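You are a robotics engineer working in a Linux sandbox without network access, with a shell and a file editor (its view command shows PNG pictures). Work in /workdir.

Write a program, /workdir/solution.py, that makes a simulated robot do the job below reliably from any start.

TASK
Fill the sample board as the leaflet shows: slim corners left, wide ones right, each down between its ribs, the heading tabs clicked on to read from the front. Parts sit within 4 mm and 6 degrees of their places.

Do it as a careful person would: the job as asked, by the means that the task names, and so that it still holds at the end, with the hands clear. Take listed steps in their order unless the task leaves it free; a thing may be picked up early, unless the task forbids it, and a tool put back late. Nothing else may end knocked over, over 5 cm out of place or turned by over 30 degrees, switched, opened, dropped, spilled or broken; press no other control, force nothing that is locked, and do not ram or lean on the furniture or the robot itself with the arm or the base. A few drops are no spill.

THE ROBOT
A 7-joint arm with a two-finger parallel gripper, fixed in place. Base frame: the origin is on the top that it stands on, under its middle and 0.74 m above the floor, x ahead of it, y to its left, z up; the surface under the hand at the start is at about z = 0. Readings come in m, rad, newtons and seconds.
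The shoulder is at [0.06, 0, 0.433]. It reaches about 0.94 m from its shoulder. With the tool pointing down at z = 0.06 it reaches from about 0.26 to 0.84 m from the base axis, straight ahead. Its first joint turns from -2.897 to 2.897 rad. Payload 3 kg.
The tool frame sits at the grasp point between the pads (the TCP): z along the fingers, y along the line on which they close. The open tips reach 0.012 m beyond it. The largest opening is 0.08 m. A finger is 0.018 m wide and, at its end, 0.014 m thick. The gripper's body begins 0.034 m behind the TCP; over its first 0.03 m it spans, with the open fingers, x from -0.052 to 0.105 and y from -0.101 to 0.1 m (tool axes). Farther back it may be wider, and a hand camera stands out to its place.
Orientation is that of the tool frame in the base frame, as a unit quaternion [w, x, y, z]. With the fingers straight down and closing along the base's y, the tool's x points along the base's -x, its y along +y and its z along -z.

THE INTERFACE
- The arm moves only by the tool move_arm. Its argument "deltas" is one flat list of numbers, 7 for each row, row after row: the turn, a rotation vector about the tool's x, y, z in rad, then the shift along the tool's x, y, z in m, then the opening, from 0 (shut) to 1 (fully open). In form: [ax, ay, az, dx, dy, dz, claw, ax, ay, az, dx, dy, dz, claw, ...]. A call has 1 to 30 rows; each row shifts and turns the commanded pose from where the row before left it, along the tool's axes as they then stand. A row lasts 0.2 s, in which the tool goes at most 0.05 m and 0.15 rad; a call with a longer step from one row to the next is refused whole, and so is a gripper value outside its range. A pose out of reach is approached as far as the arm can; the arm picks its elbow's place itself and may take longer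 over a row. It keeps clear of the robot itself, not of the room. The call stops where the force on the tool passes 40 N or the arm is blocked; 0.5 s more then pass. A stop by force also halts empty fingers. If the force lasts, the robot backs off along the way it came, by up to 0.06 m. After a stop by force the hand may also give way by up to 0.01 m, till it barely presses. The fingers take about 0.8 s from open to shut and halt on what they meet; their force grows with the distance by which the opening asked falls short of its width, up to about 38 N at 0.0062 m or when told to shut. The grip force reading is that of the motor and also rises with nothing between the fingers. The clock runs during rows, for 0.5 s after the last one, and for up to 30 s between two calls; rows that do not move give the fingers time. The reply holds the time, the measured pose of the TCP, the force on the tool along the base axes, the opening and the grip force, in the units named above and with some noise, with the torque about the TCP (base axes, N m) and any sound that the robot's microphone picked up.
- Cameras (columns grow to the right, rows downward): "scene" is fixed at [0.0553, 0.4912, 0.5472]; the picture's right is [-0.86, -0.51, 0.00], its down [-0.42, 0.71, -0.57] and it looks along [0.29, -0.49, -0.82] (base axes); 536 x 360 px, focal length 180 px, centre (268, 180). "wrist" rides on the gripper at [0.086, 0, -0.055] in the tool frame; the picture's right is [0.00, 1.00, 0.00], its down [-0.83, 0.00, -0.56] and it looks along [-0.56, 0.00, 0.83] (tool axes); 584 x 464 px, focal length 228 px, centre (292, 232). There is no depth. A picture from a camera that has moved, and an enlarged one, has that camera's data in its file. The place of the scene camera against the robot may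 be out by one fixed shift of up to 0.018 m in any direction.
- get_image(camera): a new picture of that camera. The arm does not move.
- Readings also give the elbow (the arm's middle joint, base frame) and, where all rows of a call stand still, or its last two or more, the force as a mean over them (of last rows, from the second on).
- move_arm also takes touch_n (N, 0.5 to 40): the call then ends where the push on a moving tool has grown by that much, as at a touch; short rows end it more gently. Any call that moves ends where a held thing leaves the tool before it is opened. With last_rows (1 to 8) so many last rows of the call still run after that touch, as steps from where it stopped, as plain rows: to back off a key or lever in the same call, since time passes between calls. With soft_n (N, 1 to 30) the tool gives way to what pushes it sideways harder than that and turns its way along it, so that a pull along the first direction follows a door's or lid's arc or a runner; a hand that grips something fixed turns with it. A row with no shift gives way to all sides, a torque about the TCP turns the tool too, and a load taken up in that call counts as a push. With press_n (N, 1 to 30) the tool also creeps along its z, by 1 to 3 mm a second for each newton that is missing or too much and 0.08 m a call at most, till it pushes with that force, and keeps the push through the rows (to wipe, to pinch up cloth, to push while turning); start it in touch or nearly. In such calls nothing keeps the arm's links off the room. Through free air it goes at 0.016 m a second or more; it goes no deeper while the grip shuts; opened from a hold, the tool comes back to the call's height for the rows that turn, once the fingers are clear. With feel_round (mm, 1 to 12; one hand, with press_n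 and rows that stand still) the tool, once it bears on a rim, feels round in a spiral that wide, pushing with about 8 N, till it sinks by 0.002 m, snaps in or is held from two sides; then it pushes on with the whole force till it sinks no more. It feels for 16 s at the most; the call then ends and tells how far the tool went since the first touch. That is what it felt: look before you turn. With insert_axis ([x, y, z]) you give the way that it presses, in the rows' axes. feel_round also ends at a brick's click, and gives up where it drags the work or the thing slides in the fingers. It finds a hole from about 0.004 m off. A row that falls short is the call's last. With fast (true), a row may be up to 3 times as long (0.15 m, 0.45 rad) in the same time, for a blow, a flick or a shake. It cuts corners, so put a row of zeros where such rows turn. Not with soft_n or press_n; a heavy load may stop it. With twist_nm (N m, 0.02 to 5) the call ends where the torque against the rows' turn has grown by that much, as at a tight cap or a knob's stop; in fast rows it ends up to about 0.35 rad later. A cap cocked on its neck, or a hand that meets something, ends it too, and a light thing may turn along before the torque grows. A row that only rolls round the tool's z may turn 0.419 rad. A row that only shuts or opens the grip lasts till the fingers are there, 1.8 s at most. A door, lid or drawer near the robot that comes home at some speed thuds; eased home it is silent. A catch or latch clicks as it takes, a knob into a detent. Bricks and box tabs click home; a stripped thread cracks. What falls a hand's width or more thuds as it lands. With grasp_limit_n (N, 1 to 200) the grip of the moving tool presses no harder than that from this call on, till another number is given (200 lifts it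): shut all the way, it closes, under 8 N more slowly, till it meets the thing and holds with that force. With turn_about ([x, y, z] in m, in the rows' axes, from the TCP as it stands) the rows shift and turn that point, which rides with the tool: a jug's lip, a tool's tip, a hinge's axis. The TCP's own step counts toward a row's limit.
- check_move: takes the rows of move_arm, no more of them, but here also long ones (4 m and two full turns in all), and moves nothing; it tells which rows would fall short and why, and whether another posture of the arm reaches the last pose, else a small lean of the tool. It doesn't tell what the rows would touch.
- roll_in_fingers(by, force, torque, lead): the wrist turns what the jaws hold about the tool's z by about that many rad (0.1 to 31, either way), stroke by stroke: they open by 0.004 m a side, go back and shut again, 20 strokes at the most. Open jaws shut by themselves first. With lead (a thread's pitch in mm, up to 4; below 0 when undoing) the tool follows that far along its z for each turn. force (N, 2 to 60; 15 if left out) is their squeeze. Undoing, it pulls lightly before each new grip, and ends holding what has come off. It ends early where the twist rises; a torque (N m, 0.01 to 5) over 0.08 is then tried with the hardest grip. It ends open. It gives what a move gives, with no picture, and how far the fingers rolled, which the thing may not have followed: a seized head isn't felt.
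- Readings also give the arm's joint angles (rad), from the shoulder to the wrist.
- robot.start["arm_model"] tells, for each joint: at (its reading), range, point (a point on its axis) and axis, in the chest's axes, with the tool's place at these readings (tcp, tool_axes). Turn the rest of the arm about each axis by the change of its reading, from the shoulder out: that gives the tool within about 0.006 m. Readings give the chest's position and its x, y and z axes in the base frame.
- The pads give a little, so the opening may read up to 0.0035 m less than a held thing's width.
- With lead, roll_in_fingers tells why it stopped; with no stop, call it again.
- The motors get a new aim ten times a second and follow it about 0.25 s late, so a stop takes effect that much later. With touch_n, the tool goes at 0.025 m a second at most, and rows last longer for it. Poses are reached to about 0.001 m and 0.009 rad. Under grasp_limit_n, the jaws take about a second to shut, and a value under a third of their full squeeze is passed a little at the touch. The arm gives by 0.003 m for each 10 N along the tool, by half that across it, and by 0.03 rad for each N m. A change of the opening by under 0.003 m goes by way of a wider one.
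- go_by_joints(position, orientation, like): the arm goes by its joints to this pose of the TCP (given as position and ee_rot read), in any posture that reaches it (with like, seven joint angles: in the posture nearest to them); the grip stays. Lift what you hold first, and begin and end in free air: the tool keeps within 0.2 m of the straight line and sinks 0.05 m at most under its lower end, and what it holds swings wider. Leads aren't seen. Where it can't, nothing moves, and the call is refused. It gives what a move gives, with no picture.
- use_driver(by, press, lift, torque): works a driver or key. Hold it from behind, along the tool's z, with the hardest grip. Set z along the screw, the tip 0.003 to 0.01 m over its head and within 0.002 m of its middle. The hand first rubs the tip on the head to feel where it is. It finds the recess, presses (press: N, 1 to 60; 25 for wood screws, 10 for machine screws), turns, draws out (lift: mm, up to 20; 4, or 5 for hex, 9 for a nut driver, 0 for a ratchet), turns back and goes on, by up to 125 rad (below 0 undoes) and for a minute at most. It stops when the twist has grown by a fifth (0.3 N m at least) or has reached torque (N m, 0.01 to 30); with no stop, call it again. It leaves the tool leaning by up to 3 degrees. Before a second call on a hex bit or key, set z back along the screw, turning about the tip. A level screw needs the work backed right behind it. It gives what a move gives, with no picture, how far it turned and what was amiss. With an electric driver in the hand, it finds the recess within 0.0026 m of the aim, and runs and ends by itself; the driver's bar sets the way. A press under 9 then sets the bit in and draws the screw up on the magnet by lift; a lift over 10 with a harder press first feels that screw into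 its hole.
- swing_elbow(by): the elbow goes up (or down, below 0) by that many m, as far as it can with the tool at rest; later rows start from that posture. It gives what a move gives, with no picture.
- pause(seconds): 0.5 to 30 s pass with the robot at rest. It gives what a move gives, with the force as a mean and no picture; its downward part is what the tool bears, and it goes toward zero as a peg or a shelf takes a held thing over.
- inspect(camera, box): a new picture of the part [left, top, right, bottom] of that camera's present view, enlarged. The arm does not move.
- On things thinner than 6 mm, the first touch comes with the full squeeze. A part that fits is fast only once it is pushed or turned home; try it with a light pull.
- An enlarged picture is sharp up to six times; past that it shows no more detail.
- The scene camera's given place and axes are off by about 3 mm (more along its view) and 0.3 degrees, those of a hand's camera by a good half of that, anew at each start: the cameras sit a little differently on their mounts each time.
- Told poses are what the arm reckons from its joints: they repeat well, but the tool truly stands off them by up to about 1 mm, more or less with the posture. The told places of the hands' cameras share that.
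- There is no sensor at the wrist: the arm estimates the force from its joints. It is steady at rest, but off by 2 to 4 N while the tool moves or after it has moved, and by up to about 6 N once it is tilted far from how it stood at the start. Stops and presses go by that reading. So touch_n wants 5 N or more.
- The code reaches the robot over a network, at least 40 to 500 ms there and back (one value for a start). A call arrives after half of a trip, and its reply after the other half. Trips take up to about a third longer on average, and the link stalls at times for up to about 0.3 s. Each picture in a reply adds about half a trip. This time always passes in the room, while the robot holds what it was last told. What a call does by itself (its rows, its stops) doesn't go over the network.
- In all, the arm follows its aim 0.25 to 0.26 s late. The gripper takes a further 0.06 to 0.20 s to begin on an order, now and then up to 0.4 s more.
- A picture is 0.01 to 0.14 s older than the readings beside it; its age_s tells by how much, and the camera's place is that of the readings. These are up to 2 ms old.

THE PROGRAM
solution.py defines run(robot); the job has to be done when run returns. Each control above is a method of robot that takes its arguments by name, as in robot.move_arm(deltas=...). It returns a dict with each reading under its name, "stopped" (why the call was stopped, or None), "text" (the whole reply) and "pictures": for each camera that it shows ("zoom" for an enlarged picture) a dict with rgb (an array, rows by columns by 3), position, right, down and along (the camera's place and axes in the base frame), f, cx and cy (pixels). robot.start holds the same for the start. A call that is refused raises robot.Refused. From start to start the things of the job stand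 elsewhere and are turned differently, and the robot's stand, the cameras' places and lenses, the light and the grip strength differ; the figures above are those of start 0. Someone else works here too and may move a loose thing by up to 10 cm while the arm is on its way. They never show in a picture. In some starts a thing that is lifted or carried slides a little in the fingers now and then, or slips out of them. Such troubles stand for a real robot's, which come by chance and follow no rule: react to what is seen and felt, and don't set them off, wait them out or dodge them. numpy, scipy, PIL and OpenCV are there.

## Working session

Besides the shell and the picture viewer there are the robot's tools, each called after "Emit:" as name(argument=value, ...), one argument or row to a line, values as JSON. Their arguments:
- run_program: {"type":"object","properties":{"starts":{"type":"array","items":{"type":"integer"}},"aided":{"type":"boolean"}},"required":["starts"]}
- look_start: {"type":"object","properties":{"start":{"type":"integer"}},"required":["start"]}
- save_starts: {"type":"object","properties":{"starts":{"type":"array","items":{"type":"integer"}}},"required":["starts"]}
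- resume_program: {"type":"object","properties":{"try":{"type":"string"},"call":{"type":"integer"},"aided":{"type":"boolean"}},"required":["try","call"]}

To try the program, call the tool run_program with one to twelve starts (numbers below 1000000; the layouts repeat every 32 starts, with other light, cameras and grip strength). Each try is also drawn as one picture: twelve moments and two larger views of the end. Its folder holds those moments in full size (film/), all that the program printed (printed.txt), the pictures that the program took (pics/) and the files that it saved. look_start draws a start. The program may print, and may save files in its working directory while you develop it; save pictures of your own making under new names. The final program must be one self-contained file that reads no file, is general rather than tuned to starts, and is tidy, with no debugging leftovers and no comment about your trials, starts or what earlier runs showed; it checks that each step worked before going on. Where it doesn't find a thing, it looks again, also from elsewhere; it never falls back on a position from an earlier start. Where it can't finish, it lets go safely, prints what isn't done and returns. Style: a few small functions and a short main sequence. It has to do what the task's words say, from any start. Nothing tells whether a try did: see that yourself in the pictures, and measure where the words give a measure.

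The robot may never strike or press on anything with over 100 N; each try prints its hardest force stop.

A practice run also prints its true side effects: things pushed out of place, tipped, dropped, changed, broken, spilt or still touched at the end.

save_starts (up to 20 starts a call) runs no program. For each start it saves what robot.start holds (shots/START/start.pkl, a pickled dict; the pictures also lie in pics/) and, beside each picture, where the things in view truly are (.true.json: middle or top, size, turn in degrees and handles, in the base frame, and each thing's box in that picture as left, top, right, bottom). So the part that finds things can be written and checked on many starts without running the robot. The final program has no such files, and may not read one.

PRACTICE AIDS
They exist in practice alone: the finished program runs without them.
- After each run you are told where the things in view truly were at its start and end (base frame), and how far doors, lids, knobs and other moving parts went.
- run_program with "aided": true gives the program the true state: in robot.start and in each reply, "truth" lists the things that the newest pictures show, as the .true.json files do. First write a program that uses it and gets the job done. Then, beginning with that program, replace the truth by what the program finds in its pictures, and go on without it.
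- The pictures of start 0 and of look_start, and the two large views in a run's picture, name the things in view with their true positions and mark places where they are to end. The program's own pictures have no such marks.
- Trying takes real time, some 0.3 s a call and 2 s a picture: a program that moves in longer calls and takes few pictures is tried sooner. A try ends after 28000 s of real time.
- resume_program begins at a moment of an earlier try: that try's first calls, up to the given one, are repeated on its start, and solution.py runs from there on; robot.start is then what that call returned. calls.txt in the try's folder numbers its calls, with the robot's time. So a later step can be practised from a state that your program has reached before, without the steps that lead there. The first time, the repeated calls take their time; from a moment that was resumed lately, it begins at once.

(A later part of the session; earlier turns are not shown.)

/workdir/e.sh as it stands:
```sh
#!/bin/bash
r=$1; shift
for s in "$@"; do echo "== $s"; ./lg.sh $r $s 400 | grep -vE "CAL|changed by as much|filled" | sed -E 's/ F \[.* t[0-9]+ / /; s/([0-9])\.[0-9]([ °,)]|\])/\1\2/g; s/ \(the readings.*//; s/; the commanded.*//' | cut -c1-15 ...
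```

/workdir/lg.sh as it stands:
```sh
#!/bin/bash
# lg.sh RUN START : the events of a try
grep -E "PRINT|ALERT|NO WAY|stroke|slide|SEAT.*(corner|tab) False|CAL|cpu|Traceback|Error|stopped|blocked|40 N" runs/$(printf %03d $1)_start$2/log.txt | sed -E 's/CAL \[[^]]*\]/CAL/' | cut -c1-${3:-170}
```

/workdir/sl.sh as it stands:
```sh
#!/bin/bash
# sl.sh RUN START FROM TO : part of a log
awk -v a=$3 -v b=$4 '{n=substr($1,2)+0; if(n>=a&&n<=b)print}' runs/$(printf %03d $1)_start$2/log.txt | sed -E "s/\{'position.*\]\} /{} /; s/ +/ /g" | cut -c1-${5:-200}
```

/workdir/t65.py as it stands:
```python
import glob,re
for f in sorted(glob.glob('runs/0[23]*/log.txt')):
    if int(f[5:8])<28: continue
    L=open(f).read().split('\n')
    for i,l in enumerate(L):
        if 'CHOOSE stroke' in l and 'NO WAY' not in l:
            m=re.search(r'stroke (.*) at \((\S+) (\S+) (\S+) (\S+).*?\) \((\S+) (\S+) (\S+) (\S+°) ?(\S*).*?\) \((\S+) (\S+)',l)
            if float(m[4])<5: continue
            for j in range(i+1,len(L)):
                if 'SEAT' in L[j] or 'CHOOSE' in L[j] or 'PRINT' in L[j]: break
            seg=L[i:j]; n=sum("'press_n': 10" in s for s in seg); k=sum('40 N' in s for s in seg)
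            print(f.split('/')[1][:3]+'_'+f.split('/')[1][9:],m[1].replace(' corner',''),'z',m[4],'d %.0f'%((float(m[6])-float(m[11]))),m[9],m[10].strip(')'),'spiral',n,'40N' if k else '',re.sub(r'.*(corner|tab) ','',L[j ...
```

Emit:
run_program(
  starts=[106,97,98,103,119],
  aided=true,
)

```text
start 106: the program ran to its end; ended at 1015 s after 777 calls; force stops 0; side effects: none; picture: runs/040_start106/film.png
truly, at the start (base frame, m): sample board middle [0.272, 0.28, 0.011], turned -86.0 degrees; slim black corner sample middle [0.229, 0.032, 0.009], turned -93.0 degrees; slim white corner sample middle [0.315, 0.53, 0.009], turned -93.0 degrees; slim gold corner sample middle [0.292, -0.113, 0.009], turned -93.0 degrees; slim brown corner sample middle [0.168, 0.688, 0.009], turned -102.0 degrees; slim red corner sample middle [0.393, 0.541, 0.009], turned -93.0 degrees; medium black corner sample middle [0.212, -0.084, 0.009], turned -86.0 degrees; medium white corner sample middle [0.214, 0.532, 0.009], turned 174.0 degrees; medium gold corner sample middle [0.391, 0.657, 0.009], turned -90.0 degrees; medium brown corner sample middle [0.391, 0.034, 0.009], turned -89.0 degrees; medium red corner sample middle [0.321, 0.037, 0.009], turned -94.0 degrees; wide black corner sample middle [0.397, -0.09, 0.009], turned -86.0 degrees; wide white corner sample middle [0.319, 0.658, 0.009], turned -92.0 degrees; wide gold corner sample middle [0.459, 0.033, 0.009], turned -87.0 degrees; wide brown corner sample middle [0.47, 0.694, 0.009], turned -94.0 degrees; wide red corner sample middle [0.459, 0.534, 0.009], turned -89.0 degrees
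truly, at the end (base frame, m): sample board middle [0.272, 0.28, 0.011], turned -86.0 degrees; slim black corner sample middle [0.35, 0.394, 0.023], turned -85.0 degrees; slim white corner sample middle [0.3, 0.391, 0.023], turned -85.0 degrees; slim gold corner sample middle [0.249, 0.387, 0.023], turned -85.0 degrees; slim brown corner sample middle [0.198, 0.383, 0.023], turned -86.0 degrees; slim red corner sample middle [0.147, 0.38, 0.023], turned -85.0 degrees; medium black corner sample middle [0.356, 0.286, 0.023], turned -86.0 degrees; medium white corner sample middle [0.306, 0.283, 0.023], turned -85.0 degrees; medium gold corner sample middle [0.255, 0.279, 0.023], turned -85.0 degrees; medium brown corner sample middle [0.205, 0.276, 0.023], turned -85.0 degrees; medium red corner sample middle [0.154, 0.272, 0.023], turned -85.0 degrees; wide black corner sample middle [0.363, 0.178, 0.023], turned -86.0 degrees; wide white corner sample middle [0.313, 0.175, 0.023], turned -86.0 degrees; wide gold corner sample middle [0.262, 0.172, 0.023], turned -86.0 degrees; wide brown corner sample middle [0.211, 0.168, 0.023], turned -86.0 degrees; wide red corner sample middle [0.16, 0.164, 0.023], turned -85.0 degrees
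2 prints; last: The board is filled.

start 97: the program ran to its end; ended at 1013 s after 694 calls; force stops 0; side effects: none; picture: runs/040_start97/film.png
truly, at the start (base frame, m): sample board middle [0.293, 0.234, 0.011], turned -89.0 degrees; slim black corner sample middle [0.291, -0.035, 0.009], turned -81.0 degrees; slim white corner sample middle [0.351, 0.476, 0.009], turned -94.0 degrees; slim gold corner sample middle [0.365, -0.161, 0.009], turned -92.0 degrees; slim brown corner sample middle [0.282, 0.614, 0.009], turned -104.0 degrees; slim red corner sample middle [0.443, 0.483, 0.009], turned -87.0 degrees; medium black corner sample middle [0.18, -0.091, 0.009], turned -110.0 degrees; medium white corner sample middle [0.212, 0.494, 0.009], turned -100.0 degrees; medium gold corner sample middle [0.452, 0.606, 0.009], turned -92.0 degrees; medium brown corner sample middle [0.441, -0.016, 0.009], turned -89.0 degrees; medium red corner sample middle [0.371, -0.013, 0.009], turned -94.0 degrees; wide black corner sample middle [0.443, -0.14, 0.009], turned -92.0 degrees; wide white corner sample middle [0.369, 0.608, 0.009], turned -92.0 degrees; wide gold corner sample middle [0.521, -0.02, 0.009], turned -99.0 degrees; wide brown corner sample middle [0.537, 0.644, 0.009], turned -86.0 degrees; wide red corner sample middle [0.509, 0.484, 0.009], turned -89.0 degrees
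truly, at the end (base frame, m): sample board middle [0.293, 0.234, 0.011], turned -89.0 degrees; slim black corner sample middle [0.377, 0.343, 0.023], turned -89.0 degrees; slim white corner sample middle [0.326, 0.342, 0.023], turned -89.0 degrees; slim gold corner sample middle [0.276, 0.342, 0.023], turned -89.0 degrees; slim brown corner sample middle [0.225, 0.341, 0.023], turned -89.0 degrees; slim red corner sample middle [0.174, 0.34, 0.023], turned -89.0 degrees; medium black corner sample middle [0.377, 0.235, 0.023], turned -89.0 degrees; medium white corner sample middle [0.326, 0.235, 0.023], turned -89.0 degrees; medium gold corner sample middle [0.276, 0.234, 0.023], turned -89.0 degrees; medium brown corner sample middle [0.225, 0.233, 0.023], turned -90.0 degrees; medium red corner sample middle [0.174, 0.232, 0.023], turned -89.0 degrees; wide black corner sample middle [0.377, 0.127, 0.023], turned -89.0 degrees; wide white corner sample middle [0.327, 0.126, 0.023], turned -89.0 degrees; wide gold corner sample middle [0.275, 0.126, 0.023], turned -89.0 degrees; wide brown corner sample middle [0.225, 0.124, 0.023], turned -89.0 degrees; wide red corner sample middle [0.173, 0.124, 0.023], turned -89.0 degrees
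1 prints; last: The board is filled.

start 98: the program ran to its end; ended at 1219 s after 894 calls; force stops 0; side effects: none; picture: runs/040_start98/film.png
truly, at the start (base frame, m): sample board middle [0.363, 0.286, 0.011], turned -93.0 degrees; slim black corner sample middle [0.3, 0.036, 0.009], turned -86.0 degrees; slim white corner sample middle [0.358, 0.535, 0.009], turned -79.0 degrees; slim gold corner sample middle [0.285, -0.13, 0.009], turned -103.0 degrees; slim brown corner sample middle [0.3, 0.691, 0.009], turned -97.0 degrees; slim red corner sample middle [0.442, 0.535, 0.009], turned -88.0 degrees; medium black corner sample middle [0.204, -0.002, 0.009], turned -63.0 degrees; medium white corner sample middle [0.201, 0.55, 0.009], turned -128.0 degrees; medium gold corner sample middle [0.441, 0.657, 0.009], turned -90.0 degrees; medium brown corner sample middle [0.441, 0.034, 0.009], turned -89.0 degrees; medium red corner sample middle [0.371, 0.037, 0.009], turned -94.0 degrees; wide black corner sample middle [0.452, -0.098, 0.009], turned -99.0 degrees; wide white corner sample middle [0.369, 0.658, 0.009], turned -92.0 degrees; wide gold corner sample middle [0.51, 0.018, 0.009], turned -88.0 degrees; wide brown corner sample middle [0.518, 0.698, 0.009], turned -88.0 degrees; wide red corner sample middle [0.509, 0.534, 0.009], turned -89.0 degrees
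truly, at the end (base frame, m): sample board middle [0.363, 0.287, 0.011], turned -93.0 degrees; slim black corner sample middle [0.455, 0.39, 0.023], turned -93.0 degrees; slim white corner sample middle [0.404, 0.393, 0.023], turned -93.0 degrees; slim gold corner sample middle [0.354, 0.396, 0.023], turned -93.0 degrees; slim brown corner sample middle [0.302, 0.399, 0.023], turned -92.0 degrees; slim red corner sample middle [0.251, 0.401, 0.023], turned -93.0 degrees; medium black corner sample middle [0.447, 0.282, 0.023], turned -93.0 degrees; medium white corner sample middle [0.396, 0.285, 0.023], turned -93.0 degrees; medium gold corner sample middle [0.345, 0.288, 0.023], turned -93.0 degrees; medium brown corner sample middle [0.295, 0.291, 0.023], turned -93.0 degrees; medium red corner sample middle [0.244, 0.294, 0.023], turned -94.0 degrees; wide black corner sample middle [0.439, 0.174, 0.023], turned -93.0 degrees; wide white corner sample middle [0.388, 0.177, 0.023], turned -93.0 degrees; wide gold corner sample middle [0.338, 0.18, 0.023], turned -93.0 degrees; wide brown corner sample middle [0.287, 0.184, 0.023], turned -93.0 degrees; wide red corner sample middle [0.236, 0.186, 0.023], turned -93.0 degrees
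5 prints; last: The board is filled.

start 103: the program ran to its end; ended at 1054 s after 715 calls; force stops 3, the hardest at 40 N; side effects: none; picture: runs/040_start103/film.png
truly, at the start (base frame, m): sample board middle [0.344, 0.331, 0.011], turned -91.0 degrees; slim black corner sample middle [0.298, 0.095, 0.009], turned -90.0 degrees; slim white corner sample middle [0.356, 0.581, 0.009], turned -107.0 degrees; slim gold corner sample middle [0.268, -0.081, 0.009], turned -60.0 degrees; slim brown corner sample middle [0.278, 0.703, 0.009], turned -68.0 degrees; slim red corner sample middle [0.443, 0.583, 0.009], turned -87.0 degrees; medium black corner sample middle [0.184, 0.092, 0.009], turned -96.0 degrees; medium white corner sample middle [0.244, 0.585, 0.009], turned -88.0 degrees; medium gold corner sample middle [0.441, 0.707, 0.009], turned -90.0 degrees; medium brown corner sample middle [0.441, 0.084, 0.009], turned -89.0 degrees; medium red corner sample middle [0.371, 0.087, 0.009], turned -94.0 degrees; wide black corner sample middle [0.453, -0.057, 0.009], turned -100.0 degrees; wide white corner sample middle [0.369, 0.708, 0.009], turned -92.0 degrees; wide gold corner sample middle [0.509, 0.083, 0.009], turned -87.0 degrees; wide brown corner sample middle [0.521, 0.698, 0.009], turned -83.0 degrees; wide red corner sample middle [0.509, 0.584, 0.009], turned -89.0 degrees
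truly, at the end (base frame, m): sample board middle [0.343, 0.331, 0.011], turned -91.0 degrees; slim black corner sample middle [0.432, 0.437, 0.023], turned -92.0 degrees; slim white corner sample middle [0.381, 0.438, 0.023], turned -91.0 degrees; slim gold corner sample middle [0.33, 0.439, 0.023], turned -92.0 degrees; slim brown corner sample middle [0.279, 0.439, 0.023], turned -92.0 degrees; slim red corner sample middle [0.228, 0.44, 0.023], turned -91.0 degrees; medium black corner sample middle [0.428, 0.329, 0.023], turned -91.0 degrees; medium white corner sample middle [0.377, 0.329, 0.023], turned -91.0 degrees; medium gold corner sample middle [0.327, 0.331, 0.023], turned -92.0 degrees; medium brown corner sample middle [0.276, 0.331, 0.023], turned -91.0 degrees; medium red corner sample middle [0.225, 0.332, 0.023], turned -91.0 degrees; wide black corner sample middle [0.424, 0.221, 0.023], turned -92.0 degrees; wide white corner sample middle [0.374, 0.223, 0.023], turned -90.0 degrees; wide gold corner sample middle [0.323, 0.223, 0.023], turned -91.0 degrees; wide brown corner sample middle [0.272, 0.223, 0.023], turned -91.0 degrees; wide red corner sample middle [0.221, 0.225, 0.023], turned -91.0 degrees
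1 prints; last: The board is filled.

start 119: the program ran to its end; ended at 867 s after 705 calls; force stops 2, the hardest at 105 N; side effects: none; picture: runs/040_start119/film.png
truly, at the start (base frame, m): sample board middle [0.298, 0.241, 0.011], turned -88.0 degrees; slim black corner sample middle [0.198, 0.001, 0.009], turned -81.0 degrees; slim white corner sample middle [0.362, 0.485, 0.009], turned -88.0 degrees; slim gold corner sample middle [0.353, -0.178, 0.009], turned -96.0 degrees; slim brown corner sample middle [0.286, 0.615, 0.009], turned -67.0 degrees; slim red corner sample middle [0.442, 0.483, 0.009], turned -87.0 degrees; medium black corner sample middle [0.249, -0.162, 0.009], turned -119.0 degrees; medium white corner sample middle [0.278, 0.484, 0.009], turned -82.0 degrees; medium gold corner sample middle [0.445, 0.641, 0.009], turned -85.0 degrees; medium brown corner sample middle [0.441, -0.016, 0.009], turned -89.0 degrees; medium red corner sample middle [0.371, -0.013, 0.009], turned -94.0 degrees; wide black corner sample middle [0.45, -0.156, 0.009], turned -91.0 degrees; wide white corner sample middle [0.369, 0.608, 0.009], turned -92.0 degrees; wide gold corner sample middle [0.519, -0.035, 0.009], turned -77.0 degrees; wide brown corner sample middle [0.532, 0.645, 0.009], turned -81.0 degrees; wide red corner sample middle [0.509, 0.484, 0.009], turned -89.0 degrees
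truly, at the end (base frame, m): sample board middle [0.298, 0.24, 0.011], turned -88.0 degrees; slim black corner sample middle [0.381, 0.351, 0.023], turned -89.0 degrees; slim white corner sample middle [0.33, 0.35, 0.023], turned -88.0 degrees; slim gold corner sample middle [0.279, 0.348, 0.023], turned -87.0 degrees; slim brown corner sample middle [0.228, 0.346, 0.023], turned -88.0 degrees; slim red corner sample middle [0.177, 0.344, 0.023], turned -88.0 degrees; medium black corner sample middle [0.383, 0.243, 0.023], turned -89.0 degrees; medium white corner sample middle [0.331, 0.241, 0.023], turned -88.0 degrees; medium gold corner sample middle [0.281, 0.239, 0.023], turned -89.0 degrees; medium brown corner sample middle [0.229, 0.238, 0.023], turned -88.0 degrees; medium red corner sample middle [0.18, 0.236, 0.023], turned -88.0 degrees; wide black corner sample middle [0.384, 0.135, 0.023], turned -88.0 degrees; wide white corner sample middle [0.333, 0.134, 0.023], turned -88.0 degrees; wide gold corner sample middle [0.282, 0.132, 0.023], turned -88.0 degrees; wide brown corner sample middle [0.231, 0.13, 0.023], turned -88.0 degrees; wide red corner sample middle [0.181, 0.128, 0.023], turned -89.0 degrees
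2 prints; last: The board is filled.
```

```bash
cd /workdir && ./e.sh 40 106 97 98 103 119 | uniq; python t65.py | grep ^040
```

```text
== 106
[340] CHOOSE slide wide red corner at (225 169 19 139°) (234 170 35 4° 32° 0°) (192 166 35 4° 32° 0°)
[349] CHOOSE stroke wide red corner at (191 166 14 139°) (175 165 45 4° 32° 0°) (175 165 45 4° 32° 0°) 0.0
[375] PRINT Trying again: the arm fell short.
[559] CHOOSE medium tab up at (615 558 0 -106°) NO WAY
[559] CHOOSE stroke medium tab at (615 558 0 -106°) (570 585 25 58°) (490 585 25 58°) 0.08
[777] cpu 66.793316812 MB 350
== 97
[327] CHOOSE slide wide red corner at (232 125 19 135°) (241 125 35 0° 32° 0°) (206 124 35 0° 32° 0°)
[337] CHOOSE stroke wide red corner at (205 124 14 135°) (190 124 45 0° 32° 0°) (190 124 45 0° 32° 0°) 0.0
[486] CHOOSE medium tab up at (665 530 0 -56°) NO WAY
[486] CHOOSE stroke medium tab at (665 530 0 -56°) (618 552 27 -109° 17° 0°) (538 551 27 -109° 17° 0°) 0.08
[694] cpu 55.618892592 MB 340
== 98
[114] PRINT Trying again: the fingers missed the slim gold corner.
[252] PRINT Trying again: the medium red corner has slid in the fingers.
[395]   move_arm 3  [219, -19, 63] w0 stopped in row 3: the held thing left the tool 
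[395] PRINT Trying again: stopped in row 3: the held thing left the tool.
[624] CHOOSE medium tab up at (674 565 0 -91°) NO WAY
[624] CHOOSE stroke medium tab at (674 565 0 -91°) (625 607 27 -106° 26° -0°) (545 607 27 -106° 26° -0°) 0.08
[702]   go_by_joints 0  [541, 582, 65] w0 the held thing left the tool stopped: the held thing left the tool
[702] PRINT Trying again: the held thing left the tool.
[894] cpu 106.40734213500001 MB 376
== 103
[210]   move_arm 1  [277, 349, 31] w74 stopped in row 1: the force on the tool passed its limit at 40 N
[258] CHOOSE medium black corner up at (217 88 0 129°) NO WAY
[258] CHOOSE stroke medium black corner at (217 88 0 129°) (201 90 31 -5° 32° 0°) (281 99 31 -5° 32° 0°) 0.0
[268]   move_arm 30 {'press_n': 8} [206, 90, 32] w0 stopped in row 4: the force on the tool passed its limit at 40 N
[270]   move_arm 30 {'press_n': 8} [207, 90, 32] w0 stopped in row 5: the force on the tool passed its limit at 40 N
[535] CHOOSE medium tab up at (611 630 0 -66°) NO WAY
[535] CHOOSE stroke medium tab at (611 630 0 -66°) (561 614 27 -66° 17° 0°) (481 613 27 -66° 17° 0°) 0.08
[715] cpu 69.464424723 MB 342
== 119
[141]   move_arm 1  [197, -49, 20] w11 stopped in row 1: the force on the tool passed its limit at 105 N
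[324] CHOOSE slide wide red corner at (238 129 19 137°) (245 130 34 2° 17° 0°) (210 129 34 2° 17° 0°)
[333] CHOOSE stroke wide red corner at (211 129 14 137°) (192 128 45 2° 17° 0°) (192 128 45 2° 17° 0°) 0.0
[344]   move_arm 1 {'touch_n': 8} [192, 127, 45] w0 stopped in row 1: the force on the tool passed its limit at 40 N
[470]   go_by_joints 0  [445, 23, 76] w0 the held thing left the tool stopped: the held thing left the tool
[470] PRINT Trying again: the held thing left the tool.
[705] cpu 58.91554869 MB 337
```

```bash
cd /workdir && ./sl.sh 40 119 131 146 220; echo; ./sl.sh 40 119 341 345 200; echo; ./sl.sh 40 103 206 212 200; echo; grep -h -oE "passed its limit at [0-9]+ N" runs/*/log.txt | sort | uniq -c
```

```text
[131] go_by_joints 0 [327.5, 368.5, 76.2] w74.2 F [-1.0, 1.0, -1.0] q4 2.45 side -0 t171 
[132] move_arm 1 [327.5, 368.5, 76.1] w68.2 F [-1.0, 1.0, -1.0] q4 2.45 side -0 t172 
[133] go_by_joints 0 [368.3, 174.9, 75.8] w68.2 F [-1.0, 2.0, -0.0] q4 2.61 side 9 t174 
[134] go_by_joints 0 [408.5, 30.7, 76.5] w68.2 F [-1.0, 0.0, -0.0] q4 2.46 side 30 t176 
[135] go_by_joints 0 [389.8, -115.7, 75.5] w68.2 F [-2.0, 1.0, -1.0] q4 2.32 side 60 t177 
[136] go_by_joints 0 [326.2, -94.5, 70.6] w68.2 F [-1.0, -0.0, -2.0] q4 2.52 side 63 t179 
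[137] go_by_joints 0 [261.0, -72.1, 65.1] w68.2 F [0.0, 0.0, -2.0] q4 2.69 side 79 t180 
[138] go_by_joints 0 [197.4, -49.6, 59.3] w68.2 F [-0.0, -1.0, -0.0] q4 2.85 side 117 t181 
[139] refit slim black corner pic 23 score 0.97 moved (-1.3 -0.3 0.0 0.0°) err (-0.9 -0.4 0.0 -0.5°) true-goal None
[140] move_arm 2 {'touch_n': 8} [195.8, -50.3, 18.1] w68.2 F [-2.0, 1.0, 0.0] q4 2.77 side 138 t183 
[141] move_arm 1 [197.6, -49.2, 20.5] w11.2 F [-0.0, -0.0, 4.0] q4 2.78 side 134 t184 stopped in row 1: the force on the tool passed its limit at 105 N (the readings are from after the stop) 
[142] move_arm 3 [195.7, -50.0, 60.1] w11.2 F [-2.0, 0.0, -2.0] q4 2.85 side 119 t186 
[143] go_by_joints 0 [261.0, -71.9, 65.2] w11.2 F [-3.0, 1.0, -1.0] q4 2.68 side 79 t187 
[144] go_by_joints 0 [325.0, -94.1, 70.3] w11.2 F [-1.0, 1.0, -1.0] q4 2.51 side 67 t188 
[145] go_by_joints 0 [389.8, -116.5, 76.0] w11.2 F [-2.0, 1.0, -1.0] q4 2.31 side 60 t189 
[146] go_by_joints 0 [387.5, -116.1, 76.0] w11.0 F [-2.0, -1.0, -0.0] q4 2.42 side 80 t190 

[341] move_arm 13 {'touch_n': 6} [191.9, 128.1, 45.3] w0.0 F [-0.0, -0.0, -0.0] q4 2.86 side -64 t433 stopped in row 11: the force on the tool changed by as much as was asked 
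[342] move_arm 4 {'press_n': 8} [191.9, 128.1, 45.2] w0.0 F [-0.0, -0.0, 7.0] q4 2.86 side -63 t434 
[343] move_arm 4 {'press_n': 8} [192.0, 128.2, 45.2] w0.0 F [-4.0, -1.0, 8.0] q4 2.86 side -66 t436 
[344] move_arm 1 {'touch_n': 8} [192.8, 127.6, 45.4] w0.0 F [-2.0, 1.0, 0.0] q4 2.85 side -78 t437 stopped in row 1: the force on the tool passed its limit at 40 N (the readings are from after the sto
[344] SEAT wide red corner True (0.6 -0.7 0.3 0.2°) False
[345] move_arm 2 [192.5, 129.1, 68.2] w0.0 F [-1.0, 1.0, -1.0] q4 2.91 side -115 t438 
[345] CHOOSE wide brown corner up at (561.9 647.9 0.0 142.1°) grasp (33.0 12.5 19.9 -90.0° -14° -0°) w 0.066 to (250.0 475.0 0.0 137.0°)

[206] go_by_joints 0 [277.2, 350.7, 60.1] w65.1 F [1.0, 1.0, 1.0] q4 2.56 side -1 t304 
[207] held medium brown corner pic 32 score 0.90 moved (-0.2 0.0 0.0 0.0°) err (0.8 1.0 -0.0 -0.6°) true-goal (-0.8 -0.5 28.0 0.6°)
[208] move_arm 1 {'touch_n': 8} [277.0, 349.7, 43.4] w65.1 F [1.0, -0.0, 2.0] q4 2.54 side 3 t306 
[209] move_arm 8 {'touch_n': 8} [277.1, 350.3, 32.0] w65.1 F [-0.0, 2.0, 3.0] q4 2.52 side -1 t308 
[209] SEAT medium brown corner True (0.1 0.2 0.0 0.0°) False
[210] move_arm 1 [277.6, 349.3, 31.7] w74.1 F [1.0, -1.0, 3.0] q4 2.52 side -0 t309 stopped in row 1: the force on the tool passed its limit at 40 N (the readings are from after the stop) 
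[211] move_arm 2 [277.3, 348.9, 60.2] w74.1 F [1.0, 1.0, 1.0] q4 2.57 side 0 t310 
[212] refit medium brown corner pic 33 score 0.92 moved (1.0 -1.0 0.0 -0.9°) err (1.8 0.0 0.0 -0.5°) true-goal (-0.8 -1.0 0.0 -0.4°)
[212] CHOOSE medium gold corner up at (471.2 708.7 0.0 134.9°) grasp (33.0 10.3 20.1 90.0° 17° 0°) w 0.066 to goal

      1 passed its limit at 105 N
     73 passed its limit at 40 N
      1 passed its limit at 42 N
```

```bash
cd /workdir && ls && cat p4_act.py
```

```text
ba.npy
ba.py
bt.py
build.sh
cr.py
dbg.py
e.sh
e1.py
e2.py
e3.py
e4.py
ed.py
ev.sh
faces.pkl
fin.py
fin2.py
geo.py
lab.py
lg.sh
lib.py
m.py
mont.py
o13.txt
o28.txt
off.py
old
ov.py
p1_model.py
p2_see.py
p3_plan.py
p4_act.py
pics
runs
shots
sl.sh
solution.py
st.py
start0
t.py
t10.py
t11.py
t12.py
t13.py
t14.py
t15.py
t16.py
t17.py
t18.py
t19.py
t2.py
t20.py
t21.py
t22.py
t23.py
t24.py
t25.py
t26.py
t27.py
t28.py
t29.py
t3.py
t30.py
t31.py
t32.py
t33.py
t34.py
t35.py
t36.py
t37.py
t38.py
t39.py
t4.py
t40.py
t41.py
t42.py
t43.py
t44.py
t45.py
t45b.py
t46.py
t47.py
t48.py
t48b.py
t49.py
t5.py
t50.py
t51.py
t52.py
t53.py
t54.py
t55.py
t56.py
t57.py
t58.py
t59.py
t6.py
t60.py
t61.py
t62.py
t63.py
t64.py
t65.py
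t66.py
t67.py
t68.py
t69.py
t7.py
t8.py
t9.py
truth.py
v
x_elbow.py
x_mixed.py
x_offsets.py
x_push.py
x_survey.py
x_tow.py
x_turn.py

# ---------------------------------------------------------------- acting

class Trouble(Exception):
    """A step has not worked."""


class Arm:
    """Moves the hand through poses, always counting from where it was last measured."""

    def __init__(self, robot):
        self.robot, self.opening, self.clicked = robot, 0.08, False
        self.note(robot.start)

    def note(self, reply):
        self.reply, self.width = reply, reply["gripper_width"]
        self.clicked |= "heard: snap" in reply["text"] or "heard: click" in reply["text"]
        tool = np.eye(4)
        tool[:3, :3], tool[:3, 3] = Rotation.from_quat(np.roll(reply["ee_rot"], -1)).as_matrix(), reply["position"]
        self.hand = tool @ FLIP
        self.pose = pose_of(self.hand)

    def is_at(self, pose, gap=0.008):
        miss = self.pose - pose
        return not self.reply["stopped"] and np.linalg.norm(miss[:3]) < gap and abs(wrap(miss[3])) < 0.06

    def attempt(self, poses, step=0.04, **options):
        """Goes as far along the poses as it can."""
        way = refine([self.pose, *poses], step, 0.125)
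        tools = frame(way) @ FLIP
        steps = np.linalg.inv(tools[:-1]) @ tools[1:]
        turns, claws = Rotation.from_matrix(steps[:, :3, :3]).as_rotvec(), np.full(len(steps), self.opening / 0.08)
        rows = np.c_[turns, steps[:, :3, 3], claws]
        for first in range(0, len(rows), 30):
            self.note(self.robot.move_arm(deltas=rows[first:first + 30].ravel().tolist(), **options))
            if self.reply["stopped"] or "out of reach" in self.reply["text"]:
                break

    def insist(self, arrived):
        if not arrived:
            raise Trouble((self.reply["stopped"] or "the arm fell short").split(";")[0])

    def go(self, poses, **options):
        self.attempt(poses, **options)
        if not self.reply["stopped"] and not self.is_at(poses[-1], 0.003):  # after a push, the arm has to unbend first
            self.attempt(poses[-1:], **options)
        self.insist(self.is_at(poses[-1]))

    def hop(self, room, pose):
        """Goes to a pose near by, by the joints: straight moves would wind the elbow out."""
        joints = postures(room, pose[None])
        if joints is None:
            raise Trouble("a pose is out of reach")
        orientation = np.roll(Rotation.from_matrix((frame(pose) @ FLIP)[:3, :3]).as_quat(), 1)
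        try:
            self.note(self.robot.go_by_joints(position=pose[:3].tolist(), orientation=orientation.tolist(),
                                              like=joints[0].tolist()))
        except self.robot.Refused as refusal:
            raise Trouble("the arm finds no way") from refusal
        self.insist(self.is_at(pose))

    def travel(self, room, end, opening=None):
        """Takes the route to a pose; the fingers take a new opening on the way, in the open."""
        first, *middle, last, _ = route(room, self.pose, end)
        for leg in (refine([self.pose, first], 0.07, 0.6), [*middle, *refine([last, end], 0.07, 0.6)]):
            for pose in leg:
                if np.abs(frame(pose) - self.hand).max() > 0.003:
                    self.hop(room, pose)
            if opening not in (None, self.opening):
                self.grip(opening)

    def press(self, force, shift=at()):
        """Presses straight down, slowly moving by a shift meanwhile."""
        way, down = np.linspace(self.pose, self.pose + shift, 5)[1:], -(self.hand @ FLIP)[2, :3]
        self.attempt(way, step=0.002, press_n=force, insert_axis=down.tolist())

    def rise(self, height=0.03):
        self.go([up(self.pose, height)], step=0.015)

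    def feel_for(self, level):
        """Circles outward, pressing down, till the hand sinks to a level; tells whether it did."""
        spiral = [at()] * 2 + [r * at(np.cos(a), np.sin(a)) for r, count in ((0.0017, 6), (0.0034, 12), (0.005, 16))
                               for a in np.arange(count) * 2 * np.pi / count]
        for shift in np.diff(spiral + [at()], axis=0):
            if self.pose[2] - level < 0.0018 or self.clicked:
                break
            self.press(10, shift)
        return -0.004 < self.pose[2] - level < 0.0025

    def grip(self, opening):
        self.opening = opening
        self.note(self.robot.move_arm(deltas=[0] * 6 + [opening / 0.08]))

    def is_holding(self):
        return self.opening == 0 and self.width > 0.005

    def release(self):
        if self.is_holding():
            self.grip(min(self.width + 0.009, 0.08))


class Job:
    """What is known of the place, and the steps that are taken in it."""

    def __init__(self, robot):
        self.arm, self.room, self.pieces = Arm(robot), None, list_pieces()
        self.grey, self.mount, self.home, self.barred = None, np.zeros(6), None, []

    def look(self):
        picture = self.arm.robot.get_image(camera="wrist")["pictures"]["wrist"]
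        if self.grey is None:  # the gripper's grey body fills the picture's last rows
            self.grey = np.median(tints(picture["rgb"])[-10:], (0, 1))
        return View(picture, self.arm.hand, self.arm.width, self.grey, self.mount)

    def look_from(self, pose):
        """Looks from a pose, or from as little farther out as the folded arm needs."""
        gaps = (gap for gap in np.arange(0, 0.15, 0.01)
                if postures(self.room, outward(pose, gap - 0.015)[None]) is not None)
        self.arm.travel(self.room, outward(pose, next(gaps, 0)), 0.08)
        return self.look()

    def find_board(self):
        """Finds the board from above and calibrates the camera on it; gives its pose and the views."""
        for y in (0.05, 0.18, -0.08):
            first = self.look_from(at(0.38, y, 0.34, pitch=0.45))
            board = follow_board(first, self.room.board) if self.room else spot_board(first)
            if board is not None:
                views = [first] + [self.look_from(compose(board, pose)) for pose in BOARD_VIEWS]
                self.mount, board, misfit = calibrate(views, board)
                if misfit < 0.3:
                    return board, views
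        raise Trouble("the board was not found")

    def survey(self, shift=0.0):
        """Finds the board, the room and the loose pieces; checks the others once all are in or the board has moved."""
        board, views = self.find_board()
        views += [self.look_from(compose(board, at(shift) + pose)) for pose in TABLE_VIEWS]
        for view in views:
            view.remount(self.mount)
        shifted = self.room and np.hypot(*(board - self.room.board)[:2]) > 0.01
        self.room, self.home = Room(views, board), self.home if self.room else board
        for view in views:
            self.room.blank(view)
        all_in = all(piece.seated for piece in self.pieces)
        for piece in self.pieces:
            piece.goal = compose(board, piece.slot)
            if piece.seated and (all_in or shifted):
                piece.seated = is_seen_home(piece, self.pieces, views)
        find_pieces(self.pieces, views, self.room)

    def recheck(self, piece, expected):
        """Measures a piece from close by, and sees whether one on the table shows its face."""
        view = self.look()
        piece.pose, score = refit(piece, view, expected, at(0.015, 0.015, 0, 0.2), FLAT)
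        if score < 0.3:
            piece.pose = None
            raise Trouble(f"the {piece.name} is not where it was")
        if not shows_face(piece, view) and piece.pose[2] == 0:
            piece.lie = "over"

    def pick(self, piece, grasp):
        """Takes hold of a piece and lifts it; gives False if a close look shows that a new plan is needed."""
        planned, lie = piece.pose, piece.lie
        self.arm.travel(self.room, hover(compose(planned, grasp.pose), planned), grasp.opening)
        self.recheck(piece, planned)
        if apart(piece, piece.pose, planned) > 0.008 or piece.lie != lie:
            return False
        hand = compose(piece.pose, grasp.pose)
        self.arm.attempt([up(hand, 0.02), hand], touch_n=8)
        self.arm.insist(np.linalg.norm((self.arm.pose - hand)[:3]) < (0.003 if planned[2] == 0 else 0.007))
        self.arm.grip(0)
        if not -0.005 < self.arm.width - grasp.width < grasp.opening - grasp.width - 0.006:
            self.arm.grip(grasp.opening)
            raise Trouble(f"the fingers missed the {piece.name}")
        self.arm.go([hover(hand, piece.pose)], step=0.015)
        return True

    def check_carry(self, piece, grasp):
        """Sees whether the piece still sits in the fingers as it was taken, and the board is still in its place."""
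        view, in_hand = self.look(), np.linalg.inv(frame(grasp.held))
        slide, score = refit(piece, view, at(), at(0.015), at(0.001),
                             lambda shifts: self.arm.hand @ frame(shifts) @ in_hand)
        if score < 0.3 or abs(slide[0]) > 0.0055:
            raise Trouble(f"the {piece.name} has slid in the fingers")
        view.hide(carry(self.arm.hand @ in_hand, rim_points(piece)))
        if not self.barred and not shows_board(view, self.room, self.pieces):
            raise Trouble("the board has been moved")

    def seat(self, piece, hand):
        """Lowers the hand till the piece is in its slot or clicks onto its pegs; tells whether it went home."""
        self.arm.clicked = False
        self.arm.attempt([up(hand, -0.0005)], step=0.0015, touch_n=8)
        sunk = self.arm.feel_for(hand[2])
        if piece.text and sunk and not self.arm.clicked:
            self.arm.press(25)
        return sunk or self.arm.clicked

    def put(self, piece, grasp, target):
        """Brings the held piece to rest at a target."""
        hand = compose(target, grasp.laid)
        self.arm.travel(self.room, hover(hand, target))
        if target[2] > 0:
            self.check_carry(piece, grasp)
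        self.arm.attempt([up(hand, 0.011)], touch_n=8)
        if target is not piece.goal:
            self.arm.attempt([up(hand, 0.0005)], touch_n=8)
        elif not self.seat(piece, hand):
            self.arm.go([hover(hand, target)], step=0.015)
            raise Trouble(f"the {piece.name} does not go into its place")

    def take_back(self, piece, grasp):
        """Brings the held piece to rest where it lay."""
        hand = compose(piece.pose, grasp.pose)
        self.arm.travel(self.room, hover(hand, piece.pose))
        self.arm.attempt([up(hand, 0.0005)], touch_n=8)

    def leave(self, piece, grasp, target):
        """Lets go of a piece and sees how it lies."""
        self.arm.release()
        self.arm.go([hover(self.arm.pose, target)], step=0.015)
        turned = grasp.laid is not grasp.held
        if turned and not piece.text:
            self.arm.rise()
            piece.pose, piece.lie = stood_up(piece, target), "standing"
            return
        piece.seated, piece.lie = target is piece.goal, "up" if turned else piece.lie
        self.recheck(piece, target)
        if piece.seated and apart(piece, piece.pose, target) > 0.0065:
            piece.pose = None  # the board may have crept

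    def move(self, piece, grasp, target):
        """Picks and puts. A pose at which that goes wrong is barred from later plans, unless the piece just fell."""
        aim = compose(piece.pose, grasp.pose)
        try:
            if self.pick(piece, grasp):
                aim, piece.pushes = compose(target, grasp.laid), 0
                self.put(piece, grasp, target)
                self.leave(piece, grasp, target)
        except Trouble as trouble:
            if "left the tool" not in str(trouble):
                self.barred.append(aim)
            if self.arm.is_holding():
                self.take_back(piece, grasp)
            raise

    def wipe(self, first, last, opening):
        """Shifts a piece with a fingertip on its top."""
        self.arm.travel(self.room, up(first, SKIM), opening)
        self.arm.attempt([up(first, -0.008)], step=0.002, touch_n=6)
        for _ in range(3):  # a jolt may stop the stroke
            self.arm.press(8)
            x, y, _, turn = (last - self.arm.pose)[:4]
            self.arm.press(8, at(x, y, 0, wrap(turn)))
            if not self.arm.reply["stopped"]:
                break

    def slide(self, piece, first, last):
        """Slides a corner forward into its slot; the press that follows shows whether it is down."""
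        self.barred.append(first)
        self.arm.travel(self.room, up(first, 0.03), SLIDE_OPENING)
        self.arm.go([first], step=0.01, touch_n=8)
        self.arm.attempt([last], step=0.002, touch_n=6)
        self.arm.go([first, up(first, 0.03)], step=0.015)
        piece.pose = piece.goal

    def push_home(self, piece, first, last, opening):
        """Wipes a piece that lies at or near its place into it."""
        piece.pushes += 1
        self.wipe(first, last, opening)
        piece.seated = self.seat(piece, last)
        piece.pose = piece.goal if piece.seated else None
        self.arm.go([up(last, SKIM + RIB)], step=0.015)

    def drag(self, piece, *stroke):
        """Wipes a piece out of a spot where it can't be taken."""
        self.wipe(*stroke)
        self.arm.rise(SKIM)
        piece.pose = None

    def topple(self, piece, *way):
        """Tips a standing corner over."""
        self.arm.travel(self.room, way[0], TOPPLE_OPENING)
        self.arm.go(way[1:], touch_n=12)
        piece.pose = None

    def tow(self, piece, first, last):
        """Draws the board along by a pair of its pegs, with that edge just off the table."""
        self.barred.append(first)
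        self.arm.travel(self.room, up(first, 0.03), TOW_OPENING)
        self.arm.go([first], step=0.004, touch_n=8)
        self.arm.grip(0)
        if abs(self.arm.width - PEG_SPAN) < 0.005:
            self.arm.attempt([up(first, 0.003), up(last, 0.003), up(last, 0.001)], step=0.004, touch_n=25)
        self.arm.grip(TOW_OPENING)
        self.arm.rise()
        piece.pose = None

    def advance(self, piece):
        """Makes the next move for a piece, if need be by way of a pose above the board; False if there is none."""
        here, above = self.arm.pose, [compose(self.room.board, pose) for pose in BOARD_VIEWS[:2]]
        for start in [here] * (piece.lie == "up") + above:
            planner = Planner(self.room, self.pieces, piece, start, self.barred)
            for find, make in ((partial(planner.tow, self.home), self.tow), (planner.topple, self.topple),
                               (planner.turn, self.move), (planner.slide, self.slide),
                               (partial(planner.push, 0.007, 2), self.push_home), (planner.lift, self.move),
                               (partial(planner.push, 0.05, 6), self.push_home), (planner.drag, self.drag)):
                if plan := find():
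                    if start is not here:
                        self.arm.travel(self.room, start)
                    make(piece, *plan)
                    return True
        return False

    def let_go(self):
        """Sets down whatever the hand may hold, and raises the hand."""
        if self.arm.is_holding():
            self.arm.attempt([up(self.arm.pose, 0.016 - self.arm.pose[2])], touch_n=8)
        self.arm.release()
        self.arm.attempt([up(self.arm.pose, max(0.085 - self.arm.pose[2], 0))], step=0.015)

    def settle(self, piece):
        """Works on a piece till it is in its place, looking round afresh after any trouble."""
        self.barred.clear()
        for _ in range(18):
            try:
                for shift in (0, 0.03, -0.03):
                    if piece.pose is None:
                        self.survey(shift)
                if piece.pose is None or piece.seated:
                    return
                if not self.advance(piece):
                    if not self.barred:
                        return
                    self.barred.clear()
            except Trouble as trouble:
                print(f"Trying again: {trouble}.")
                self.let_go()
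                piece.pose = None

    def fill(self):
        """Always works on the first piece in the leaflet's order that is not in its place and can be helped."""
        stuck = set()
        for _ in range(2 * len(self.pieces)):
            if piece := next((piece for piece in self.pieces if not piece.seated and piece not in stuck), None):
                self.settle(piece)
                if not piece.seated:
                    stuck.add(piece)


def run(robot):
    job = Job(robot)
    try:
        job.survey()
        for _ in range(3):
            job.fill()
            job.survey()
            if all(piece.seated for piece in job.pieces):
                break
    except Trouble as trouble:
        print(f"Stopped: {trouble}.")
        job.let_go()
    left = [piece.name for piece in job.pieces if not piece.seated]
    print("Not done: " + ", ".join(left) if left else "The board is filled.")
```

```bash
cd /workdir && ./sl.sh 040 119 125 150 260
```

```text
awk: fatal: cannot open file `runs/032_start119/log.txt' for reading: No such file or directory
```

```bash
cd /workdir && cat sl.sh; ls runs | tail -20; ls runs/040_start119 | head -20; cat dbg.py
```

```text
#!/bin/bash
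# sl.sh RUN START FROM TO : part of a log
awk -v a=$3 -v b=$4 '{n=substr($1,2)+0; if(n>=a&&n<=b)print}' runs/$(printf %03d $1)_start$2/log.txt | sed -E "s/\{'position.*\]\} /{} /; s/ +/ /g" | cut -c1-${5:-200}
035_start131
035_start200
035_start301
035_start413
036_start200
036_start45
036_start51
036_start52
037_start45
038_start45
039_start106
039_start84
039_start91
039_start93
039_start94
040_start103
040_start106
040_start119
040_start97
040_start98
calls.txt
film
film.png
log.txt
pics
printed.txt
rec.pkl
solution.py


# ======== dev only
import pickle as _pk, time as _t, traceback as _tb
_CAP = 1800
_LOG = open("log.txt", "w"); _REC = []; _ST = {"truth": None, "n": 0, "pic": 0}
def _log(*a): print(f"[{_ST['n']}]", *a, file=_LOG, flush=True)
def _mm(p): return None if p is None else "(%.1f %.1f %.1f %.1f°" % (p[0]*1e3, p[1]*1e3, p[2]*1e3, np.degrees(wrap(p[3]))) + (" %.0f° %.0f°)" % tuple(np.degrees(p[4:])) if np.abs(p[4:]).max() > .008 else ")")
def _true(piece):
    name = piece.colour + " heading tab" if piece.text else piece.name + " sample"
    for t in _ST["truth"] or []:
        if t["name"] == name:
            a = np.radians(t["yaw"] + 90); c = np.array(t["centre"]); tilt = np.radians(t["tilt"])
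            if piece.text: return at(c[0], c[1], c[2] - .007, wrap(a - np.pi / 2), tilt)
            return at(*(c[:2] + np.array([np.cos(a), np.sin(a)]) * (.0467 + .707 * piece.width) / 2), c[2] - .009, wrap(a + .75 * np.pi), tilt)
def _side(out):
    b = bearing(out["position"]); return (np.array(out["elbow"]) - SHOULDER) @ [-np.sin(b), np.cos(b), 0]
class _Proxy:
    def __init__(s, r): s.r = r; s.start = r.start; s.Refused = r.Refused
    def __getattr__(s, k):
        def f(**kw):
            _ST["n"] += 1
            _ST["k"] = k
            if _ST["n"] > _CAP: raise RuntimeError("call cap")
            try: out = getattr(s.r, k)(**kw)
            except s.Refused as e: _log("REFUSED", k, str(e)[:150]); raise
            if "like" in kw and np.abs(np.array(kw["like"]) - out["joint angles"]).max() > .25: _log("POSTURE", np.round(kw["like"], 2), np.round(out["joint angles"], 2))
            if k in ("get_image", "inspect"): _ST["truth"] = out.get("truth"); _ST["pic"] += 1; _ST["last"] = out["pictures"]
            elif k == "check_move":
                if "every row is in reach" not in out["text"]: _log("  check:", out["text"][:150].replace("\n", " "))
            else:
                extra = [l for l in out["text"].split("\n") if not l.startswith(("clock", "position", "ee_rot", "wrist_force", "ft_torque", "gripper_width", "grip_force", "joint angles", "elbow", "chest", "mean force", "joints allow", "head pan", "hardest press", "stops so far", "stopped in"))]
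                _log(" ", k, len(kw.get("deltas", [])) // 7, {a: b for a, b in kw.items() if a not in ("deltas", "insert_axis", "position", "orientation", "like")} or "", np.round(np.array(out["position"]) * 1e3, 1).tolist(), "w%.1f" % (out["gripper_width"] * 1e3), "F", np.round(out["wrist_force"]).tolist(), "q4 %.2f side %.0f t%.0f" % (out["joint angles"][3], _side(out) * 1e3, out["clock"]), (out["stopped"] or "").split(";")[0], " ".join(extra)[:260])
                if "leant" in out["text"] or "thud" in out["text"]: _log("ALERT", " ".join(extra)[:200])
            return out
        return f
def _wrap(owner, name, after):
    old = owner[name] if isinstance(owner, dict) else getattr(owner, name)
    def new(*a, **k):
        out = old(*a, **k); after(out, *a, **k); return out
    if isinstance(owner, dict): owner[name] = new
    else: setattr(owner, name, new)
_G = globals()
def _a_fit(out, *a): _ST["score"] = out[1]; _ST["fit"] = out[0]
_wrap(_G, "fit", _a_fit)
def _a_refit(out, piece, view, start, spread, steps, place=frame):
    M = place(_ST["fit"][None])[0]; e = pose_of(M); T = _true(piece)
    _log("refit" if place is frame else "held ", piece.name, "pic", _ST["pic"], "score %.2f" % _ST["score"], "moved", _mm(_ST["fit"] - start), "err", None if T is None else _mm(e - T), "true-goal", None if T is None or piece.goal is None or np.linalg.norm(T[:2] - piece.goal[:2]) > .06 else _mm(T - piece.goal))
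    _REC.append(dict(kind="refit", pic=_ST["pic"], piece=piece.name, start=start, fit=_ST["fit"], M=M, M0=place(start[None])[0], true=T, held=place is not frame, score=_ST["score"]))
_wrap(_G, "refit", _a_refit)
def _a_look(out, job): _REC.append(dict(kind="look", pic=_ST["pic"], picture=dict(_ST["last"]["wrist"], rgb=np.uint8(_ST["last"]["wrist"]["rgb"])), hand=job.arm.hand, width=job.arm.width, truth=_ST["truth"]))
_wrap(Job, "look", _a_look)
for _n in ("lift", "turn"): _wrap(Planner, _n, lambda out, pl, _n=_n: (_n == "turn") == (pl.piece.lie == "over") and _log("CHOOSE", pl.piece.name, pl.piece.lie, "at", _mm(pl.piece.pose), *(("grasp", _mm(out[0].pose), "w", out[0].width, "to", "goal" if out[1] is pl.piece.goal else _mm(out[1])) if out else ("NO WAY",))))
_wrap(Planner, "stroke", lambda out, pl, *a: _log("CHOOSE stroke", pl.piece.name, "at", _mm(pl.piece.pose), *((_mm(out[0]), _mm(out[1]), out[2]) if out else ("NO WAY",))))
_wrap(Job, "seat", lambda out, job, p, hand: _log("SEAT", p.name, out, _mm(job.arm.pose - hand), job.arm.clicked))
def _a_find(out, job, *a, **k):
    _ST["job"] = job
    _REC.append(dict(kind="survey", pic=_ST["pic"], mount=job.mount, board=job.room.board, poses=[p.pose for p in job.pieces], seated=[p.seated for p in job.pieces]))
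    _log("FOUND", "; ".join(f"{p.name[:-7] if not p.text else p.name}:{'=' if p.seated else _mm(p.pose)}{'' if p.lie == 'up' else p.lie}" for p in job.pieces))
_wrap(Job, "survey", _a_find)
_wrap(_G, "calibrate", lambda out, *a: _log("CAL", np.round(out[0] * 1e3, 1), _mm(out[1]), round(out[2], 3)))
_wrap(Arm, "hop", lambda out, arm, room, pose: None if "go_by_joints" == _ST.get("k") else _log("  ROWS instead of joints", _ST.get("refused"))) 
_wrap(Planner, "tipping_way", lambda out, pl, pose, sides: pose is pl.piece.pose and _log("CHOOSE topple", pl.piece.name, "at", _mm(pl.piece.pose), *((_mm(out[1]), _mm(out[2])) if out else ("NO WAY",))))
_wrap(Planner, "tow", lambda out, pl, home: out and _log("CHOOSE tow stroke", pl.piece.name, *((_mm(out[0]), _mm(out[1])) if out else ("NO WAY",))))
_wrap(Planner, "slide", lambda out, pl: lies_behind(pl.piece) and _log("CHOOSE slide", pl.piece.name, "at", _mm(pl.piece.pose), *((_mm(out[0]), _mm(out[1])) if out else ("NO WAY",))))
_wrap(Job, "recheck", lambda out, job, p, e: p.lie == "up" or _log("LIE", p.name, p.lie))
_run = run
def run(robot):
    global print
    import builtins
    def print(*a, **k):
        if "file" in k: builtins.print(*a, **k)
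        else: _log("PRINT", *a); _ST["said"] = _ST.get("said", []) + [a[0]]
    t0 = _t.process_time()
    try: _run(_Proxy(robot))
    except Exception: _log(_tb.format_exc()); print(_tb.format_exc()[-400:])
    import resource; _log("cpu", _t.process_time() - t0, "MB", resource.getrusage(0).ru_maxrss >> 10)
    builtins.print(len(_ST.get("said", [])), "prints; last:", _ST.get("said", [""])[-1])
    job = _ST.get("job")
    if job: _pk.dump(dict(rec=_REC, grey=job.grey, mount=job.mount, board=job.room.board), open("rec.pkl", "wb"))
```

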